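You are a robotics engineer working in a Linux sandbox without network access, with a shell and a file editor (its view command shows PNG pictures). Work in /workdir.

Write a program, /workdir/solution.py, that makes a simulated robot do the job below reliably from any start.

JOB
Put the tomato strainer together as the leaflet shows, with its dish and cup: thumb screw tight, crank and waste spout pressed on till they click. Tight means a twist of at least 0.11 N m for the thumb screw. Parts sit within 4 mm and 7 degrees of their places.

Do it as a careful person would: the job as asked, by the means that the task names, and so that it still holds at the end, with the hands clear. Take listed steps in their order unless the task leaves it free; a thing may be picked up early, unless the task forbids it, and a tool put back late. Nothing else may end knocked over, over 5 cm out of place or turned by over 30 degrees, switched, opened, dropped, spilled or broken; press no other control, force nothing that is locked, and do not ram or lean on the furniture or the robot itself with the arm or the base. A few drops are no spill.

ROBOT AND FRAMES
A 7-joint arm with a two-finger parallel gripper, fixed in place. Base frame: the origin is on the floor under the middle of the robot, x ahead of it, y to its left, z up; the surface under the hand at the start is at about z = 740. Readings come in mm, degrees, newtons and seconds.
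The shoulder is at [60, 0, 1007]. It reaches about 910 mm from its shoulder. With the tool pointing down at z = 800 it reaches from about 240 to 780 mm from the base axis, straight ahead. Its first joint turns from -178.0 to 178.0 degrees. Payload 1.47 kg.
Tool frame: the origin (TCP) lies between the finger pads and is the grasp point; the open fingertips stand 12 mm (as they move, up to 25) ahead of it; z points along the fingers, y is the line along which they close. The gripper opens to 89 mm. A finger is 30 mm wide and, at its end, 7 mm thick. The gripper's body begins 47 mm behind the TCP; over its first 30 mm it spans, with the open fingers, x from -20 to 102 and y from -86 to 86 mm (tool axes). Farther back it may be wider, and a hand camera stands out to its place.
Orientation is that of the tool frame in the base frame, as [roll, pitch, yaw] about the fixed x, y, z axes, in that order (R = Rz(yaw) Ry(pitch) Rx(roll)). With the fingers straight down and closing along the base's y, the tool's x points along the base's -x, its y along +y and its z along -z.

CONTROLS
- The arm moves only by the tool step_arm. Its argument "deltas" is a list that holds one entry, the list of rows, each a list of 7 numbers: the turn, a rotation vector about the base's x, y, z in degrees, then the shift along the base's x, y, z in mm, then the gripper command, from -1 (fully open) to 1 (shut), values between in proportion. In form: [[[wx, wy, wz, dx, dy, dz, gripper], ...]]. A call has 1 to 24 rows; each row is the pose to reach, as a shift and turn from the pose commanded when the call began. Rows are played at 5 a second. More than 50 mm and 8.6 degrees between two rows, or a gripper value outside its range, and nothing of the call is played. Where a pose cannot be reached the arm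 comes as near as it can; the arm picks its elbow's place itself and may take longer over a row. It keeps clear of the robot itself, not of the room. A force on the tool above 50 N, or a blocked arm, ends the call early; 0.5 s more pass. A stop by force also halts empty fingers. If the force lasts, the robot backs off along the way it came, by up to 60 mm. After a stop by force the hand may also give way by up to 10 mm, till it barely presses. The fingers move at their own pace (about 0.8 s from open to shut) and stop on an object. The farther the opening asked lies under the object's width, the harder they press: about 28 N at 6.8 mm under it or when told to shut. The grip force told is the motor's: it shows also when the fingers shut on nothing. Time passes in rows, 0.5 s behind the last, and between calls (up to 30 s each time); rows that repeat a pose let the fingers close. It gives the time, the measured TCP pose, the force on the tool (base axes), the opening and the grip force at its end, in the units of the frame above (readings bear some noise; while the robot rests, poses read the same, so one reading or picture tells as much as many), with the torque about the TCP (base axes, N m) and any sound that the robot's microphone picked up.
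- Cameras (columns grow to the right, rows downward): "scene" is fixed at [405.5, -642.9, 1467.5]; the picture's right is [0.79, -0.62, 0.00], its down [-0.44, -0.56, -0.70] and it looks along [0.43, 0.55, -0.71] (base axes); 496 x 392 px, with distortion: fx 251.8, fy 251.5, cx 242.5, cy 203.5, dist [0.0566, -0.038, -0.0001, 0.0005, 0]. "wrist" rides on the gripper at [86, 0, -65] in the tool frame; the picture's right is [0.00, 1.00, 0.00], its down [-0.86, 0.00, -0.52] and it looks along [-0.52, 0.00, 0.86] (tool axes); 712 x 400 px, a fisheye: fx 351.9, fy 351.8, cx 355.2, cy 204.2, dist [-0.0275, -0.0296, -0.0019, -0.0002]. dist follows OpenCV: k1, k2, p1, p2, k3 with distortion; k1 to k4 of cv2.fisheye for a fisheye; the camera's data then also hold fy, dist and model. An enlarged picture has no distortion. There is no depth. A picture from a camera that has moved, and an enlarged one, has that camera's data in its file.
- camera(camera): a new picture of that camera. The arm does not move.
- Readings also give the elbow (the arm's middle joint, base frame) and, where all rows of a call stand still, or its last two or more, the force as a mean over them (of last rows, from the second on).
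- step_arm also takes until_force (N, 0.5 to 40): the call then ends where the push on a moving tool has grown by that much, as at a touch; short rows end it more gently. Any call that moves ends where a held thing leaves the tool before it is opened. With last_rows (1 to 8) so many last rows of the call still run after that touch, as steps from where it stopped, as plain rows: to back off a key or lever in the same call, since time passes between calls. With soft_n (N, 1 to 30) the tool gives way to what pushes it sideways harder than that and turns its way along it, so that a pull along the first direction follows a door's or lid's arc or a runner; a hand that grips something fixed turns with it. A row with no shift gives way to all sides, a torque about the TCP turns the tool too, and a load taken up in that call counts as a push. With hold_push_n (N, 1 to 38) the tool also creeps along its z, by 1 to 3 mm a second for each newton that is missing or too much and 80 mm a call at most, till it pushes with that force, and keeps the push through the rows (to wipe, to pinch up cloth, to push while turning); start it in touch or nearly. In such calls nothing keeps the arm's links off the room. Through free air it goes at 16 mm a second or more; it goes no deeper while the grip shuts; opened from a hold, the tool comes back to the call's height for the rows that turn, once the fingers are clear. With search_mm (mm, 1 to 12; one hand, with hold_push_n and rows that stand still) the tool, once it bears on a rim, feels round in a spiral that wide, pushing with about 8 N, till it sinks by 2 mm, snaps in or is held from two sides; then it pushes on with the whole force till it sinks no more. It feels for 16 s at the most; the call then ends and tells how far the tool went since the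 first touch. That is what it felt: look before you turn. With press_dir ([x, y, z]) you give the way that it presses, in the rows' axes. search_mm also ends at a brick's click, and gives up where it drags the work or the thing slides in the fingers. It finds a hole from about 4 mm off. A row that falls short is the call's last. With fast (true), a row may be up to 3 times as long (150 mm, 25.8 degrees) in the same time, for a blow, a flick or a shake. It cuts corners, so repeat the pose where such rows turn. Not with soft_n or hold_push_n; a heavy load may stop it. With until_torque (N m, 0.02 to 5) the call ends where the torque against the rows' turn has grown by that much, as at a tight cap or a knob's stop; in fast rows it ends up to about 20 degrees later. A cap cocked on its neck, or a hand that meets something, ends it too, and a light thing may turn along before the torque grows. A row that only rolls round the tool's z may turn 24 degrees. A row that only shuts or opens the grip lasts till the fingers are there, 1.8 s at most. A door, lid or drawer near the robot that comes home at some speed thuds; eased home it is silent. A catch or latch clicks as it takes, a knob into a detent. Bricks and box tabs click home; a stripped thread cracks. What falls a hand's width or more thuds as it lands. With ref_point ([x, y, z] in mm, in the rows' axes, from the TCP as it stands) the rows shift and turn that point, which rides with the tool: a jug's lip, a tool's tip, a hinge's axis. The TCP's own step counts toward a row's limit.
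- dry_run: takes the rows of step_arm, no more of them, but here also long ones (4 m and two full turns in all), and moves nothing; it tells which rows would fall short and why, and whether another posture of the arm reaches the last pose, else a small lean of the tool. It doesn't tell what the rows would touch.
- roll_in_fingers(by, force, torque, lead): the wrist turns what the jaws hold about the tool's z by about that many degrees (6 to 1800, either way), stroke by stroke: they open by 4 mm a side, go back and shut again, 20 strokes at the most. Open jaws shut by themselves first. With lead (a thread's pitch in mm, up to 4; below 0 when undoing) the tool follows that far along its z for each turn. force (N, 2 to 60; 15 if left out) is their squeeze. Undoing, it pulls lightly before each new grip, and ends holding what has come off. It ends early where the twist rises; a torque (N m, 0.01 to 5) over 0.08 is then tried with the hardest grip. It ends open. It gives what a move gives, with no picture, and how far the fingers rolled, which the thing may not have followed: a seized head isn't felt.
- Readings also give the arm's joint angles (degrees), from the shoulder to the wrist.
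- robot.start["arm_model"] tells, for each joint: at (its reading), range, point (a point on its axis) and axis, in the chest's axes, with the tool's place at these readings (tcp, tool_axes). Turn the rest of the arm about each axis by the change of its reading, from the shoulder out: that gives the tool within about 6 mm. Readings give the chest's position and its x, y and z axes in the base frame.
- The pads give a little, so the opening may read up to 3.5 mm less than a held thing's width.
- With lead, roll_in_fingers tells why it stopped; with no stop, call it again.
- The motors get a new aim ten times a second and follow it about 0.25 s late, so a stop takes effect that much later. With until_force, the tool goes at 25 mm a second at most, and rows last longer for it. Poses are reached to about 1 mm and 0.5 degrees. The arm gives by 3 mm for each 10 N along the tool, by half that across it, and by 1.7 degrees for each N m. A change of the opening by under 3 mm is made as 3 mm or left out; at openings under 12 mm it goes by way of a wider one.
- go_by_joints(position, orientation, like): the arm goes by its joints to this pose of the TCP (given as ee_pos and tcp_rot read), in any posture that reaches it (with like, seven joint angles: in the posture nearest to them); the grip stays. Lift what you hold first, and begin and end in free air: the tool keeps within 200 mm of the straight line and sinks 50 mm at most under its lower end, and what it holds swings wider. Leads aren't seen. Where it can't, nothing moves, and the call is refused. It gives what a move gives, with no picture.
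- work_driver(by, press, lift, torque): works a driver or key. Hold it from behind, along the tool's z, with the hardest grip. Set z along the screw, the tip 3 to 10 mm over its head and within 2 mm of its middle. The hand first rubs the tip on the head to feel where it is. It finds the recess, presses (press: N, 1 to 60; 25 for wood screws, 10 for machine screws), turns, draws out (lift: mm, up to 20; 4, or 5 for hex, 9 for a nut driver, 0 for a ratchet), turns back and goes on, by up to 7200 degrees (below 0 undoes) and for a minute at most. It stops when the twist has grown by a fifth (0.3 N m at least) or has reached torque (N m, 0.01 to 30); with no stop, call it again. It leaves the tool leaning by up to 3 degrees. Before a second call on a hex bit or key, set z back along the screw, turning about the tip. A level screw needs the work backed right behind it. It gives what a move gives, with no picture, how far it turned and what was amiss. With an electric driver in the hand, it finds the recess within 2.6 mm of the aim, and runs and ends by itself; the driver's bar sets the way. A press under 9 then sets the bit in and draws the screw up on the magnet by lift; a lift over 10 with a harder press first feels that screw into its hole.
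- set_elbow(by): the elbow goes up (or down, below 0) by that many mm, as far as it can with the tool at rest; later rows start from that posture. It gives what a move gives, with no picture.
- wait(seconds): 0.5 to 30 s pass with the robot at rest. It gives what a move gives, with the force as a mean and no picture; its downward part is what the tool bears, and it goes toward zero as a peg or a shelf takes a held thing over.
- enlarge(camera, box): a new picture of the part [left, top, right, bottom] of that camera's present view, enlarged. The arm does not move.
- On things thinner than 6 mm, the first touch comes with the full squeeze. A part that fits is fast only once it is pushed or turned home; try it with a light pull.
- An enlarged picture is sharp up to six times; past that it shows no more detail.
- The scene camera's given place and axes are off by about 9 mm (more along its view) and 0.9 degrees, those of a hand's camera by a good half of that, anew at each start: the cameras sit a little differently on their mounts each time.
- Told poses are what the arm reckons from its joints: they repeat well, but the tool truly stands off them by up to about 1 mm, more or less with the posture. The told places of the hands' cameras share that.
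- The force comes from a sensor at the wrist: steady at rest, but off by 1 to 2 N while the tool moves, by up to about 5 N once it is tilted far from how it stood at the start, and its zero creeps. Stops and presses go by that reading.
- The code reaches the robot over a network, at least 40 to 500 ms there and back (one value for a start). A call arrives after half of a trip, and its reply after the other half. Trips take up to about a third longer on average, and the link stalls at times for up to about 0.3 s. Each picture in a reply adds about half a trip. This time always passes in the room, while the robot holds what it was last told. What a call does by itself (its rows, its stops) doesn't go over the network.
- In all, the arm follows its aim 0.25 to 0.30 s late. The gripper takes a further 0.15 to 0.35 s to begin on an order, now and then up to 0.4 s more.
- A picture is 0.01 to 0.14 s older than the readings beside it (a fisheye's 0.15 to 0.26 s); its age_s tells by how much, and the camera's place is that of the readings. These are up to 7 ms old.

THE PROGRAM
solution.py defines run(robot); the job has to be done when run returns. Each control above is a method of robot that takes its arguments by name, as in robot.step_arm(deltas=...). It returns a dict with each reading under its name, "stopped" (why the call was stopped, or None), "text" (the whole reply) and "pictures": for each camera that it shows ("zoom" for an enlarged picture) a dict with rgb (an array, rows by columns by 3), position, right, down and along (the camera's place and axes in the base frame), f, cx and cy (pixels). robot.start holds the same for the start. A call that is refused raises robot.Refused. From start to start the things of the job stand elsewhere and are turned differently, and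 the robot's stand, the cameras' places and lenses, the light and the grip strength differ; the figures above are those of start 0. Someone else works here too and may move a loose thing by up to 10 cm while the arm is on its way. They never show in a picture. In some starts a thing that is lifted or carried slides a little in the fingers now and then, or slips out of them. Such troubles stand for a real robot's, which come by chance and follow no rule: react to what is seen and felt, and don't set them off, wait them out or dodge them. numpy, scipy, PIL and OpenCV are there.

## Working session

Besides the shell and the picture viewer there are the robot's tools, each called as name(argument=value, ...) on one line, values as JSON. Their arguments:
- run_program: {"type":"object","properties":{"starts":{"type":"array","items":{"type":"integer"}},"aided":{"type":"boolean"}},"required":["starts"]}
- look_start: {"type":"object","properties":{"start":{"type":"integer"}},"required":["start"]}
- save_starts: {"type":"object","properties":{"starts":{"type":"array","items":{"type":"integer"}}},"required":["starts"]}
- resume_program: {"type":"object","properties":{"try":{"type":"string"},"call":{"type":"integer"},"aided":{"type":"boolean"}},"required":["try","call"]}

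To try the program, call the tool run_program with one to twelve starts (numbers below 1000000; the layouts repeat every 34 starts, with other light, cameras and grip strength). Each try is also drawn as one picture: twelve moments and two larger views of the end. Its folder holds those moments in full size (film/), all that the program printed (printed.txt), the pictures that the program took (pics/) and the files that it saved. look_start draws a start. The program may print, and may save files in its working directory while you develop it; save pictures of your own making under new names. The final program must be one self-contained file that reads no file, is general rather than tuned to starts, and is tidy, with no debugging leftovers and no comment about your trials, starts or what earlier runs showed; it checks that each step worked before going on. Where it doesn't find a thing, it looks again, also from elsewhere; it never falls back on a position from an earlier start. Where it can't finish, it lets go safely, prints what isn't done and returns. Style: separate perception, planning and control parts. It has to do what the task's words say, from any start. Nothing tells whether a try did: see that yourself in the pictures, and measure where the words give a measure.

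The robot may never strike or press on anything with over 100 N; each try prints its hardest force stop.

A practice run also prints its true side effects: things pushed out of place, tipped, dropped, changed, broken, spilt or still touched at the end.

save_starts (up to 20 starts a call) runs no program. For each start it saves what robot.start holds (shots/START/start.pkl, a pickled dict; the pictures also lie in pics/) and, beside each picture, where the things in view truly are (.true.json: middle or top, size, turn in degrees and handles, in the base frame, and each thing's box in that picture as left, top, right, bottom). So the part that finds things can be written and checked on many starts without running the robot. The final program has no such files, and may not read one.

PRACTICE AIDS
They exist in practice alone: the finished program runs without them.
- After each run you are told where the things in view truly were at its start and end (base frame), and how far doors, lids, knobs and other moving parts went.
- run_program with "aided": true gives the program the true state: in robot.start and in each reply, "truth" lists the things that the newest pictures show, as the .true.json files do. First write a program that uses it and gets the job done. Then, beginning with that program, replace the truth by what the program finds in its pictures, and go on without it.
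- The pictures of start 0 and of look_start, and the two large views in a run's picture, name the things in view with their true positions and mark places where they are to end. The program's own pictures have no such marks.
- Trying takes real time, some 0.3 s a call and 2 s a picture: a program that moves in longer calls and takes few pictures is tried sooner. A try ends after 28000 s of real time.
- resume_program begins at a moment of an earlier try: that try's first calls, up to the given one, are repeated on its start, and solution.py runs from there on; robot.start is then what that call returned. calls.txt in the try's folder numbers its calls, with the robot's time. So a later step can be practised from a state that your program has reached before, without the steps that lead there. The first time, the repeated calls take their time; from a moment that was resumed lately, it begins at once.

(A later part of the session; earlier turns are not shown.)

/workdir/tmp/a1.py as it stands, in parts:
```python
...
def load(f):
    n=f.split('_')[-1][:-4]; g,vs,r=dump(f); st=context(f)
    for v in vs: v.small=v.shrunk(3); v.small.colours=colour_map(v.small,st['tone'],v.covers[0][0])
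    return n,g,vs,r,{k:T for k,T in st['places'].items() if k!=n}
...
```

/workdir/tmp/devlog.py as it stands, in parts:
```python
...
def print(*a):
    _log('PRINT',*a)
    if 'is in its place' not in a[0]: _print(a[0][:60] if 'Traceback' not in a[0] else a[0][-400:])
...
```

run_program(starts=[32,33,1000,1003,1006,1009,1012,1015,1018,1021,1024,1027])

```text
start 32: the program ran to its end; ended at 1026 s after 390 calls; force stops 0; side effects: none; picture: runs/064_start32/film.png
truly, at the start (base frame, mm): pulp dish middle [590.0, -170.0, 761.0], turned 174.0 degrees; skins cup middle [699.0, -208.0, 766.0], turned 158.0 degrees; strainer auger middle [460.0, -16.0, 787.0], turned -87.0 degrees; strainer screen middle [472.0, -229.0, 786.0], turned -87.0 degrees; shaft bushing middle [452.0, 142.0, 786.0], turned -87.0 degrees; strainer hopper middle [609.0, 310.0, 784.0], turned 27.0 degrees; strainer plunger middle [587.0, 461.0, 804.0], turned 81.0 degrees; thumb screw middle [789.0, 377.0, 752.0], turned -77.0 degrees; strainer crank middle [441.0, 336.0, 751.0], turned 152.0 degrees; waste spout middle [478.0, -354.0, 786.0], turned -113.0 degrees; drying rest middle [465.0, -111.0, 763.0], turned -87.0 degrees
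truly, at the end (base frame, mm): pulp dish middle [621.0, 45.0, 775.0], turned 90.0 degrees; skins cup middle [621.0, -42.0, 780.0], turned 139.0 degrees; strainer screen middle [620.0, 63.0, 844.0], turned 24.0 degrees; shaft bushing middle [620.0, 211.0, 844.0], turned 0.0 degrees; strainer hopper middle [620.0, 170.0, 923.0], turned 72.0 degrees; strainer plunger middle [620.0, 170.0, 941.0], turned 52.0 degrees; thumb screw middle [620.0, 107.0, 888.0], turned -14.0 degrees; strainer crank middle [621.0, 258.0, 810.0], turned 179.0 degrees; waste spout middle [620.0, -5.0, 844.0], turned 161.0 degrees; drying rest middle [466.0, -111.0, 763.0], turned -87.0 degrees
The dish is in its place.
The cup is in its place.
The auger is in its place.
The screen is in its place.
The screw is in its place.
The bushing is in its place.
The crank is in its place.
The spout is in its place.
The hopper is in its place.
The plunger is in its place.
The strainer is put together.

start 33: the program ran to its end; ended at 836 s after 358 calls; force stops 0; side effects: none; picture: runs/064_start33/film.png
truly, at the start (base frame, mm): pulp dish middle [604.0, -248.0, 761.0], turned -39.0 degrees; skins cup middle [566.0, -101.0, 766.0], turned 76.0 degrees; strainer auger middle [381.0, 68.0, 787.0], turned -92.0 degrees; strainer screen middle [372.0, -146.0, 786.0], turned -92.0 degrees; shaft bushing middle [387.0, 226.0, 786.0], turned -92.0 degrees; strainer hopper middle [686.0, 185.0, 784.0], turned 157.0 degrees; strainer plunger middle [353.0, 608.0, 804.0], turned 84.0 degrees; thumb screw middle [344.0, 439.0, 752.0], turned 96.0 degrees; strainer crank middle [464.0, 386.0, 751.0], turned 155.0 degrees; waste spout middle [367.0, -271.0, 786.0], turned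 -119.0 degrees; drying rest middle [377.0, -28.0, 763.0], turned -92.0 degrees; peg block middle [400.0, 522.0, 752.0], turned -90.0 degrees
truly, at the end (base frame, mm): pulp dish middle [570.0, 96.0, 775.0], turned -90.0 degrees; skins cup middle [570.0, 8.0, 780.0], turned 23.0 degrees; strainer screen middle [570.0, 113.0, 844.0], turned 2.0 degrees; strainer hopper middle [570.0, 219.0, 923.0], turned -177.0 degrees; strainer plunger middle [570.0, 220.0, 941.0], turned 40.0 degrees; thumb screw middle [570.0, 157.0, 888.0], turned -58.0 degrees; strainer crank middle [572.0, 308.0, 810.0], turned 180.0 degrees; waste spout middle [570.0, 45.0, 843.0], turned 130.0 degrees; drying rest middle [377.0, -28.0, 763.0], turned -92.0 degrees; tomato strainer leaflet middle [814.0, -136.0, 873.0], turned -83.0 degrees
The dish is in its place.
The cup is in its place.
The auger is in its place.
The screen is in its place.
The screw is in its place.
The bushing is in its place.
The crank is in its place.
The spout is in its place.
The hopper is in its place.
The plunger is in its place.
The strainer is put together.

start 1000: the program ran to its end; ended at 827 s after 362 calls; force stops 0; side effects: none; picture: runs/064_start1000/film.png
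truly, at the start (base frame, mm): pulp dish middle [644.0, -404.0, 761.0], turned -7.0 degrees; skins cup middle [584.0, -266.0, 766.0], turned 97.0 degrees; strainer auger middle [403.0, -101.0, 787.0], turned -93.0 degrees; strainer screen middle [393.0, -314.0, 786.0], turned -93.0 degrees; shaft bushing middle [411.0, 57.0, 786.0], turned -93.0 degrees; strainer hopper middle [681.0, 171.0, 784.0], turned 97.0 degrees; strainer plunger middle [708.0, 294.0, 804.0], turned -153.0 degrees; thumb screw middle [503.0, 205.0, 752.0], turned 72.0 degrees; strainer crank middle [400.0, 194.0, 751.0], turned -163.0 degrees; waste spout middle [387.0, -439.0, 786.0], turned -119.0 degrees; drying rest middle [399.0, -197.0, 763.0], turned -93.0 degrees
truly, at the end (base frame, mm): pulp dish middle [571.0, -54.0, 775.0], turned -90.0 degrees; skins cup middle [571.0, -141.0, 780.0], turned 59.0 degrees; strainer screen middle [570.0, -37.0, 844.0], turned 171.0 degrees; shaft bushing middle [570.0, 111.0, 844.0], turned 0.0 degrees; strainer hopper middle [570.0, 70.0, 923.0], turned 58.0 degrees; strainer plunger middle [570.0, 71.0, 941.0], turned 175.0 degrees; thumb screw middle [570.0, 7.0, 888.0], turned -73.0 degrees; strainer crank middle [571.0, 158.0, 810.0], turned 178.0 degrees; waste spout middle [570.0, -105.0, 843.0], turned 140.0 degrees; drying rest middle [400.0, -197.0, 763.0], turned -93.0 degrees
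The dish is in its place.
The cup is in its place.
The auger is in its place.
The screen is in its place.
The screw is in its place.
The bushing is in its place.
The crank is in its place.
The spout is in its place.
The hopper is in its place.
The plunger is in its place.
The strainer is put together.

start 1003: the program ran to its end; ended at 853 s after 354 calls; force stops 0; side effects: none; picture: runs/064_start1003/film.png
truly, at the start (base frame, mm): pulp dish middle [621.0, -132.0, 761.0], turned -9.0 degrees; skins cup middle [684.0, -322.0, 766.0], turned -80.0 degrees; strainer auger middle [493.0, 42.0, 787.0], turned -87.0 degrees; strainer screen middle [506.0, -171.0, 786.0], turned -86.0 degrees; shaft bushing middle [483.0, 200.0, 786.0], turned -87.0 degrees; strainer hopper middle [813.0, 412.0, 784.0], turned 72.0 degrees; strainer plunger middle [464.0, 424.0, 804.0], turned -141.0 degrees; thumb screw middle [644.0, 339.0, 752.0], turned 149.0 degrees; strainer crank middle [511.0, 313.0, 751.0], turned 172.0 degrees; waste spout middle [514.0, -296.0, 786.0], turned -113.0 degrees; drying rest middle [499.0, -54.0, 763.0], turned -86.0 degrees
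truly, at the end (base frame, mm): pulp dish middle [671.0, 96.0, 775.0], turned -90.0 degrees; skins cup middle [671.0, 8.0, 780.0], turned -8.0 degrees; strainer screen middle [670.0, 113.0, 844.0], turned 11.0 degrees; shaft bushing middle [670.0, 262.0, 844.0], turned 178.0 degrees; strainer hopper middle [670.0, 220.0, 923.0], turned 82.0 degrees; strainer plunger middle [670.0, 220.0, 941.0], turned -158.0 degrees; thumb screw middle [670.0, 157.0, 888.0], turned -99.0 degrees; strainer crank middle [672.0, 308.0, 810.0], turned 179.0 degrees; waste spout middle [670.0, 45.0, 843.0], turned 28.0 degrees; drying rest middle [499.0, -54.0, 763.0], turned -86.0 degrees
The dish is in its place.
The cup is in its place.
The auger is in its place.
The screen is in its place.
The screw is in its place.
The bushing is in its place.
The crank is in its place.
The spout is in its place.
The hopper is in its place.
The plunger is in its place.
The strainer is put together.

start 1006: the program ran to its end; ended at 944 s after 374 calls; force stops 0; side effects: none; picture: runs/064_start1006/film.png
truly, at the start (base frame, mm): pulp dish middle [681.0, -332.0, 761.0], turned 58.0 degrees; skins cup middle [674.0, -179.0, 766.0], turned 3.0 degrees; strainer auger middle [498.0, 104.0, 787.0], turned -94.0 degrees; strainer screen middle [484.0, -109.0, 786.0], turned -94.0 degrees; shaft bushing middle [508.0, 261.0, 786.0], turned -94.0 degrees; strainer hopper middle [754.0, 403.0, 784.0], turned 176.0 degrees; strainer plunger middle [585.0, 225.0, 804.0], turned -15.0 degrees; thumb screw middle [451.0, 551.0, 752.0], turned 55.0 degrees; strainer crank middle [520.0, 357.0, 751.0], turned -162.0 degrees; waste spout middle [476.0, -234.0, 786.0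], turned -120.0 degrees; drying rest middle [491.0, 8.0, 763.0], turned -94.0 degrees
truly, at the end (base frame, mm): pulp dish middle [671.0, 96.0, 775.0], turned 90.0 degrees; skins cup middle [670.0, 8.0, 780.0], turned -37.0 degrees; strainer screen middle [670.0, 113.0, 844.0], turned 132.0 degrees; shaft bushing middle [670.0, 261.0, 844.0], turned 180.0 degrees; strainer hopper middle [670.0, 219.0, 923.0], turned 155.0 degrees; strainer plunger middle [670.0, 220.0, 941.0], turned 8.0 degrees; thumb screw middle [670.0, 157.0, 888.0], turned -102.0 degrees; strainer crank middle [671.0, 308.0, 810.0], turned 179.0 degrees; waste spout middle [670.0, 45.0, 844.0], turned 64.0 degrees; drying rest middle [492.0, 8.0, 763.0], turned -94.0 degrees
The dish is in its place.
The cup is in its place.
The auger is in its place.
The screen is in its place.
The screw is in its place.
The bushing is in its place.
The crank is in its place.
The spout is in its place.
The hopper is in its place.
The plunger is in its place.
The strainer is put together.

start 1009: the program ran to its end; ended at 941 s after 379 calls; force stops 0; side effects: none; picture: runs/064_start1009/film.png
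truly, at the start (base frame, mm): pulp dish middle [619.0, -193.0, 761.0], turned 69.0 degrees; skins cup middle [556.0, -66.0, 766.0], turned 52.0 degrees; strainer auger middle [368.0, 146.0, 787.0], turned -86.0 degrees; strainer screen middle [385.0, -67.0, 786.0], turned -85.0 degrees; shaft bushing middle [356.0, 304.0, 786.0], turned -86.0 degrees; strainer hopper middle [584.0, 490.0, 784.0], turned 160.0 degrees; strainer plunger middle [476.0, 364.0, 804.0], turned -178.0 degrees; thumb screw middle [727.0, 283.0, 752.0], turned 147.0 degrees; strainer crank middle [377.0, 408.0, 751.0], turned 153.0 degrees; waste spout middle [395.0, -191.0, 786.0], turned -112.0 degrees; peg block middle [400.0, 572.0, 752.0], turned -90.0 degrees
truly, at the end (base frame, mm): pulp dish middle [570.0, 146.0, 775.0], turned 90.0 degrees; skins cup middle [570.0, 57.0, 780.0], turned 120.0 degrees; strainer screen middle [570.0, 163.0, 844.0], turned 141.0 degrees; strainer hopper middle [570.0, 269.0, 923.0], turned -156.0 degrees; strainer plunger middle [570.0, 270.0, 941.0], turned 178.0 degrees; thumb screw middle [570.0, 207.0, 888.0], turned -40.0 degrees; strainer crank middle [569.0, 358.0, 810.0], turned 1.0 degrees; waste spout middle [570.0, 95.0, 844.0], turned 10.0 degrees; drying rest middle [376.0, 50.0, 763.0], turned -86.0 degrees; tomato strainer leaflet middle [846.0, -24.0, 873.0], turned -80.0 degrees
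The dish is in its place.
The cup is in its place.
The auger is in its place.
The screen is in its place.
The screw is in its place.
The bushing is in its place.
The crank is in its place.
The spout is in its place.
The hopper is in its place.
The plunger is in its place.
The strainer is put together.

start 1012: the program ran to its end; ended at 939 s after 389 calls; force stops 0; side effects: none; picture: runs/064_start1012/film.png
truly, at the start (base frame, mm): pulp dish middle [589.0, -378.0, 761.0], turned 51.0 degrees; skins cup middle [655.0, -220.0, 766.0], turned 69.0 degrees; strainer auger middle [432.0, 87.0, 787.0], turned -95.0 degrees; strainer screen middle [414.0, -126.0, 786.0], turned -95.0 degrees; shaft bushing middle [445.0, 244.0, 786.0], turned -95.0 degrees; strainer hopper middle [576.0, 301.0, 784.0], turned 12.0 degrees; strainer plunger middle [634.0, 506.0, 804.0], turned 124.0 degrees; thumb screw middle [583.0, 442.0, 752.0], turned 26.0 degrees; strainer crank middle [370.0, 339.0, 751.0], turned 175.0 degrees; waste spout middle [403.0, -251.0, 786.0], turned -121.0 degrees; drying rest middle [424.0, -9.0, 763.0], turned -95.0 degrees; peg block middle [400.0, 472.0, 752.0], turned -90.0 degrees
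truly, at the end (base frame, mm): pulp dish middle [571.0, 46.0, 775.0], turned 90.0 degrees; skins cup middle [570.0, -42.0, 780.0], turned 172.0 degrees; strainer screen middle [571.0, 63.0, 843.0], turned 8.0 degrees; shaft bushing middle [570.0, 211.0, 844.0], turned 0.0 degrees; strainer hopper middle [570.0, 170.0, 923.0], turned 9.0 degrees; strainer plunger middle [570.0, 171.0, 941.0], turned 94.0 degrees; thumb screw middle [570.0, 107.0, 888.0], turned -60.0 degrees; strainer crank middle [570.0, 258.0, 810.0], turned 2.0 degrees; waste spout middle [571.0, -5.0, 842.0], turned 6.0 degrees; drying rest middle [424.0, -9.0, 763.0], turned -95.0 degrees
The dish is in its place.
The cup is in its place.
The auger is in its place.
The screen is in its place.
The screw is in its place.
The bushing is in its place.
The crank is in its place.
The spout is in its place.
The hopper is in its place.
The plunger is in its place.
The strainer is put together.

start 1015: the program ran to its end; ended at 838 s after 358 calls; force stops 0; side effects: none; picture: runs/064_start1015/film.png
truly, at the start (base frame, mm): pulp dish middle [554.0, -193.0, 761.0], turned -164.0 degrees; skins cup middle [682.0, -180.0, 766.0], turned 4.0 degrees; strainer auger middle [399.0, -23.0, 787.0], turned -83.0 degrees; strainer screen middle [425.0, -235.0, 786.0], turned -83.0 degrees; shaft bushing middle [380.0, 134.0, 786.0], turned -83.0 degrees; strainer hopper middle [581.0, 291.0, 784.0], turned -42.0 degrees; strainer plunger middle [341.0, 491.0, 804.0], turned 158.0 degrees; thumb screw middle [420.0, 235.0, 752.0], turned -10.0 degrees; strainer crank middle [429.0, 349.0, 751.0], turned -167.0 degrees; waste spout middle [441.0, -359.0, 786.0], turned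 -109.0 degrees; peg block middle [400.0, 472.0, 752.0], turned -90.0 degrees
truly, at the end (base frame, mm): pulp dish middle [570.0, 46.0, 775.0], turned -91.0 degrees; skins cup middle [570.0, -43.0, 780.0], turned -15.0 degrees; strainer screen middle [570.0, 63.0, 844.0], turned 14.0 degrees; strainer hopper middle [570.0, 170.0, 923.0], turned -95.0 degrees; strainer plunger middle [570.0, 170.0, 941.0], turned 113.0 degrees; thumb screw middle [570.0, 107.0, 888.0], turned -55.0 degrees; strainer crank middle [571.0, 258.0, 810.0], turned 180.0 degrees; waste spout middle [570.0, -5.0, 844.0], turned 16.0 degrees; drying rest middle [411.0, -118.0, 763.0], turned -83.0 degrees
The dish is in its place.
The cup is in its place.
The auger is in its place.
The screen is in its place.
The screw is in its place.
The bushing is in its place.
The crank is in its place.
The spout is in its place.
The hopper is in its place.
The plunger is in its place.
The strainer is put together.

start 1018: the program ran to its end; ended at 917 s after 384 calls; force stops 0; side effects: none; picture: runs/064_start1018/film.png
truly, at the start (base frame, mm): pulp dish middle [591.0, -170.0, 761.0], turned 174.0 degrees; skins cup middle [699.0, -208.0, 766.0], turned 158.0 degrees; strainer auger middle [460.0, -15.0, 787.0], turned -87.0 degrees; strainer screen middle [472.0, -229.0, 786.0], turned -87.0 degrees; shaft bushing middle [452.0, 142.0, 786.0], turned -87.0 degrees; strainer hopper middle [609.0, 310.0, 784.0], turned 27.0 degrees; strainer plunger middle [587.0, 461.0, 804.0], turned 81.0 degrees; thumb screw middle [789.0, 377.0, 752.0], turned -77.0 degrees; strainer crank middle [440.0, 336.0, 751.0], turned 152.0 degrees; waste spout middle [479.0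, -353.0, 786.0], turned -113.0 degrees; drying rest middle [465.0, -111.0, 763.0], turned -87.0 degrees
truly, at the end (base frame, mm): pulp dish middle [621.0, 46.0, 775.0], turned 90.0 degrees; skins cup middle [620.0, -42.0, 780.0], turned 102.0 degrees; strainer screen middle [620.0, 63.0, 844.0], turned 167.0 degrees; shaft bushing middle [620.0, 212.0, 844.0], turned 0.0 degrees; strainer hopper middle [620.0, 170.0, 923.0], turned -57.0 degrees; strainer plunger middle [620.0, 170.0, 941.0], turned 73.0 degrees; thumb screw middle [620.0, 107.0, 888.0], turned 5.0 degrees; strainer crank middle [621.0, 258.0, 810.0], turned 179.0 degrees; waste spout middle [620.0, -5.0, 844.0], turned 117.0 degrees; drying rest middle [466.0, -111.0, 763.0], turned -87.0 degrees
The dish is in its place.
The cup is in its place.
The auger is in its place.
The screen is in its place.
The screw is in its place.
The bushing is in its place.
The crank is in its place.
The spout is in its place.
The hopper is in its place.
The plunger is in its place.
The strainer is put together.

start 1021: the program ran to its end; ended at 838 s after 372 calls; force stops 0; side effects: none; picture: runs/064_start1021/film.png
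truly, at the start (base frame, mm): pulp dish middle [576.0, -296.0, 761.0], turned 93.0 degrees; skins cup middle [706.0, -236.0, 766.0], turned 78.0 degrees; strainer auger middle [468.0, 41.0, 787.0], turned -91.0 degrees; strainer screen middle [464.0, -172.0, 786.0], turned -91.0 degrees; shaft bushing middle [470.0, 199.0, 786.0], turned -91.0 degrees; strainer hopper middle [847.0, 288.0, 784.0], turned -150.0 degrees; strainer plunger middle [650.0, 327.0, 804.0], turned -28.0 degrees; thumb screw middle [530.0, 591.0, 752.0], turned 23.0 degrees; strainer crank middle [487.0, 285.0, 751.0], turned -175.0 degrees; waste spout middle [462.0, -297.0, 786.0], turned -117.0 degrees; peg block middle [500.0, 472.0, 752.0], turned -90.0 degrees
truly, at the end (base frame, mm): pulp dish middle [670.0, 46.0, 775.0], turned 90.0 degrees; skins cup middle [671.0, -42.0, 780.0], turned 16.0 degrees; strainer screen middle [670.0, 63.0, 844.0], turned 170.0 degrees; strainer hopper middle [670.0, 170.0, 923.0], turned -143.0 degrees; strainer plunger middle [670.0, 170.0, 941.0], turned -32.0 degrees; thumb screw middle [670.0, 107.0, 888.0], turned -89.0 degrees; strainer crank middle [670.0, 258.0, 810.0], turned 42.0 degrees; waste spout middle [671.0, -5.0, 844.0], turned 162.0 degrees; drying rest middle [466.0, -55.0, 763.0], turned -91.0 degrees
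The dish is in its place.
The cup is in its place.
The auger is in its place.
The screen is in its place.
The screw is in its place.
The bushing is in its place.
The crank is in its place.
The spout is in its place.
The hopper is in its place.
The plunger is in its place.
The strainer is put together.

start 1024: the program ran to its end; ended at 910 s after 381 calls; force stops 0; side effects: none; picture: runs/064_start1024/film.png
truly, at the start (base frame, mm): pulp dish middle [590.0, -169.0, 761.0], turned 41.0 degrees; skins cup middle [770.0, 188.0, 766.0], turned -144.0 degrees; strainer auger middle [453.0, 62.0, 787.0], turned -89.0 degrees; strainer screen middle [458.0, -152.0, 786.0], turned -89.0 degrees; shaft bushing middle [450.0, 220.0, 786.0], turned -89.0 degrees; strainer hopper middle [752.0, 476.0, 784.0], turned -121.0 degrees; strainer plunger middle [451.0, 639.0, 804.0], turned -140.0 degrees; thumb screw middle [583.0, 385.0, 752.0], turned 13.0 degrees; strainer crank middle [463.0, 337.0, 751.0], turned 166.0 degrees; waste spout middle [461.0, -277.0, 786.0], turned -115.0 degrees; drying rest middle [456.0, -34.0, 763.0], turned -89.0 degrees
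truly, at the end (base frame, mm): pulp dish middle [619.0, 95.0, 775.0], turned 90.0 degrees; skins cup middle [620.0, 7.0, 780.0], turned 150.0 degrees; strainer screen middle [620.0, 113.0, 844.0], turned 172.0 degrees; strainer hopper middle [620.0, 219.0, 923.0], turned -110.0 degrees; strainer plunger middle [621.0, 219.0, 941.0], turned 179.0 degrees; thumb screw middle [620.0, 157.0, 888.0], turned 139.0 degrees; strainer crank middle [621.0, 308.0, 810.0], turned 178.0 degrees; waste spout middle [620.0, 45.0, 843.0], turned 143.0 degrees; drying rest middle [455.0, -34.0, 763.0], turned -89.0 degrees
The dish is in its place.
The cup is in its place.
The auger is in its place.
The screen is in its place.
Trouble with the screw: the fingers missed the screw.
The screw is in its place.
The bushing is in its place.
The crank is in its place.
The spout is in its place.
The hopper is in its place.
The plunger is in its place.
The strainer is put together.

start 1027: the program ran to its end; ended at 1154 s after 455 calls; force stops 0; side effects: none; picture: runs/064_start1027/film.png
truly, at the start (base frame, mm): pulp dish middle [647.0, -261.0, 761.0], turned -136.0 degrees; skins cup middle [527.0, -444.0, 766.0], turned 66.0 degrees; strainer auger middle [480.0, -1.0, 787.0], turned -89.0 degrees; strainer screen middle [483.0, -214.0, 786.0], turned -89.0 degrees; shaft bushing middle [478.0, 157.0, 786.0], turned -90.0 degrees; strainer hopper middle [764.0, 126.0, 784.0], turned 18.0 degrees; strainer plunger middle [666.0, 270.0, 804.0], turned -69.0 degrees; thumb screw middle [646.0, 412.0, 752.0], turned -148.0 degrees; strainer crank middle [489.0, 292.0, 751.0], turned 161.0 degrees; waste spout middle [484.0, -339.0, 786.0], turned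 -116.0 degrees; peg block middle [500.0, 422.0, 752.0], turned -90.0 degrees
truly, at the end (base frame, mm): pulp dish middle [669.0, -4.0, 775.0], turned -90.0 degrees; skins cup middle [670.0, -93.0, 780.0], turned 40.0 degrees; strainer screen middle [670.0, 13.0, 844.0], turned 172.0 degrees; shaft bushing middle [670.0, 161.0, 844.0], turned 167.0 degrees; strainer hopper middle [670.0, 119.0, 923.0], turned 52.0 degrees; strainer plunger middle [670.0, 119.0, 941.0], turned -86.0 degrees; thumb screw middle [670.0, 57.0, 888.0], turned -94.0 degrees; strainer crank middle [670.0, 208.0, 810.0], turned 2.0 degrees; waste spout middle [670.0, -55.0, 843.0], turned 111.0 degrees; drying rest middle [482.0, -97.0, 763.0], turned -89.0 degrees
The dish is in its place.
The cup is in its place.
The auger is in its place.
The screen is in its place.
The screw is in its place.
The bushing is in its place.
Trouble with the crank: the crank slipped out of the fingers.
Trouble with the crank: the crank slipped out of the fingers.
The crank is in its place.
The spout is in its place.
The hopper is in its place.
The plunger is in its place.
The strainer is put together.
```

```bash
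cd /workdir; cat tmp/score.py | head -40; ls runs/064_start32 runs/064_start32/film; cmp runs/064_start32/solution.py solution.py && echo "same file"; for d in runs/064_*; do echo $d $(grep -c roll_in_fingers $d/calls.txt) rolls; done
```

```text
# python3 tmp/score.py 044  -> one line per start from the dev logs
import glob,re,sys
for f in sorted(glob.glob(f'/workdir/runs/{sys.argv[1]}_start*/log.txt')):
    L=open(f).read().splitlines()
    tr=[l.split('PRINT ')[1][:70] for l in L if 'PRINT' in l and 'in its place' not in l]
    lev=[l.split('levelled')[1].strip() for l in L if 'levelled' in l]
    ns=sum('seated spout' in l for l in L)
    pf=[re.search(r'push (\w+)',l).group(1) for l in L if re.search(r'push \w+ False',l)]
    odd=[l[:110] for l in L if 'SWING off' in l or 'REFUSED' in l or 'blocked' in l or 'above' in l or 'thud' in l or 'crack' in l or 'pop' in l]
    print(f.split('/')[-2],L[-1].split(']')[0],'failed pushes',pf,'lays',sum(' laying ' in l for l in L),'spout',ns,lev,tr)
    for o in odd[:4]: print('     ',o)
runs/064_start32:
calls.txt
film
film.png
pics
printed.txt
solution.py

runs/064_start32/film:
00_0s.png
01_23s.png
02_61s.png
03_93s.png
04_138s.png
05_179s.png
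06_260s.png
07_331s.png
08_569s.png
09_705s.png
10_925s.png
11_1026s.png
same file
runs/064_start1000 3 rolls
runs/064_start1003 3 rolls
runs/064_start1006 3 rolls
runs/064_start1009 3 rolls
runs/064_start1012 3 rolls
runs/064_start1015 3 rolls
runs/064_start1018 3 rolls
runs/064_start1021 3 rolls
runs/064_start1024 3 rolls
runs/064_start1027 3 rolls
runs/064_start32 3 rolls
runs/064_start33 3 rolls
```

View /workdir/runs/064_start1027/film.png

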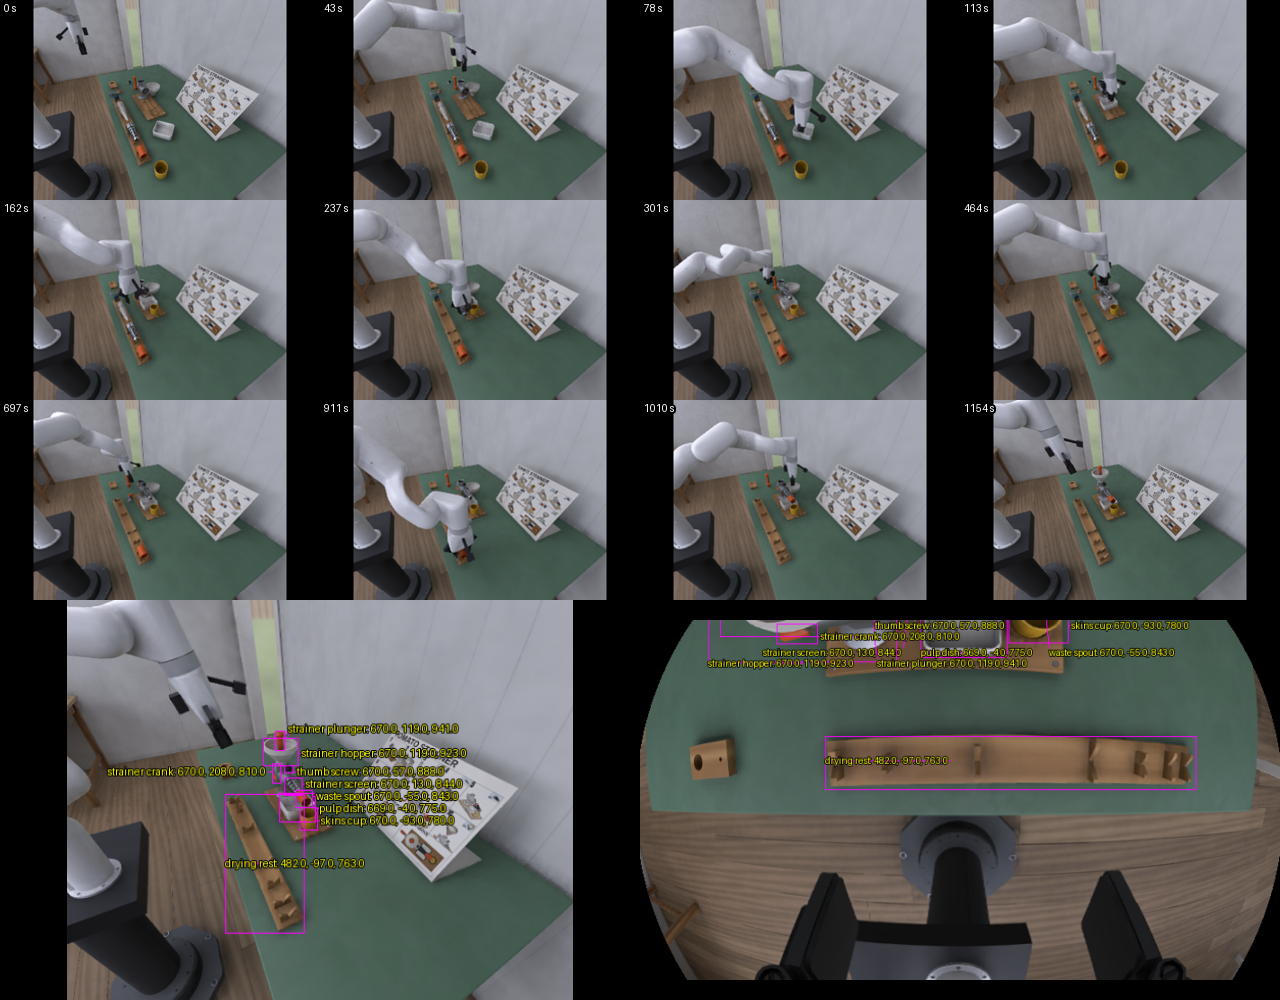

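```bash
cd /workdir; python3 - <<'EOF'
import glob,cv2,numpy as np,json
S=[32,33,1000,1003,1006,1009,1012,1015,1018,1021,1024,1027]
ims=[]
for s in S:
    f=sorted(glob.glob(f'runs/064_start{s}/film/*.png'))[-1]; im=cv2.imread(f); h,w=im.shape[:2]
    im=cv2.resize(im,(400,316),interpolation=cv2.INTER_AREA); cv2.putText(im,str(s),(5,20),0,0.7,(0,255,255),2); ims.append(im)
cv2.imwrite('tmp/ends064.png',np.vstack([np.hstack(ims[i:i+4]) for i in (0,4,8)]))
# close-ups: last zoom whose centre ray passes by the crank's end of the stand
T={33:(570,220),1009:(570,270),1015:(570,170),1021:(670,170),1024:(620,220),1027:(670,120)}
ims=[]
for s,(x,y) in T.items():
    best=None
    for f in sorted(glob.glob(f'runs/064_start{s}/pics/*_zoom.json')):
        c=json.load(open(f)); im=cv2.imread(f[:-4]+'png'); h,w=im.shape[:2]
        def px(p):
            d=np.array(p)-c['position']; z=d@c['along']; return c['cx']+c['f']*(d@c['right'])/z, c['cy']+c['f']*(d@c['down'])/z, z
        u,v,z=px((x,y+55,844)); u2,v2,_=px((x,y+88,810))
        if z>0 and 0.05*w<u<0.95*w and 0.05*h<v<0.95*h and abs(u2/w-.5)<.2 and abs(v2/h-.5)<.25 and abs(c['along'][2])<0.97: best=f,im
    if best is None: print(s,'none'); continue
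    im=best[1]; k=440/max(im.shape[:2]); im=cv2.resize(im,None,fx=k,fy=k); pad=np.zeros((440,440,3),np.uint8); pad[:im.shape[0],:im.shape[1]]=im
    cv2.putText(pad,f'{s} {best[0][-13:-10]}',(5,20),0,0.7,(0,255,255),2); ims.append(pad)
while len(ims)<6: ims.append(np.zeros((440,440,3),np.uint8))
cv2.imwrite('tmp/bush064.png',np.vstack([np.hstack(ims[i:i+3]) for i in (0,3)]))
EOF
```

```text
(no output)
```

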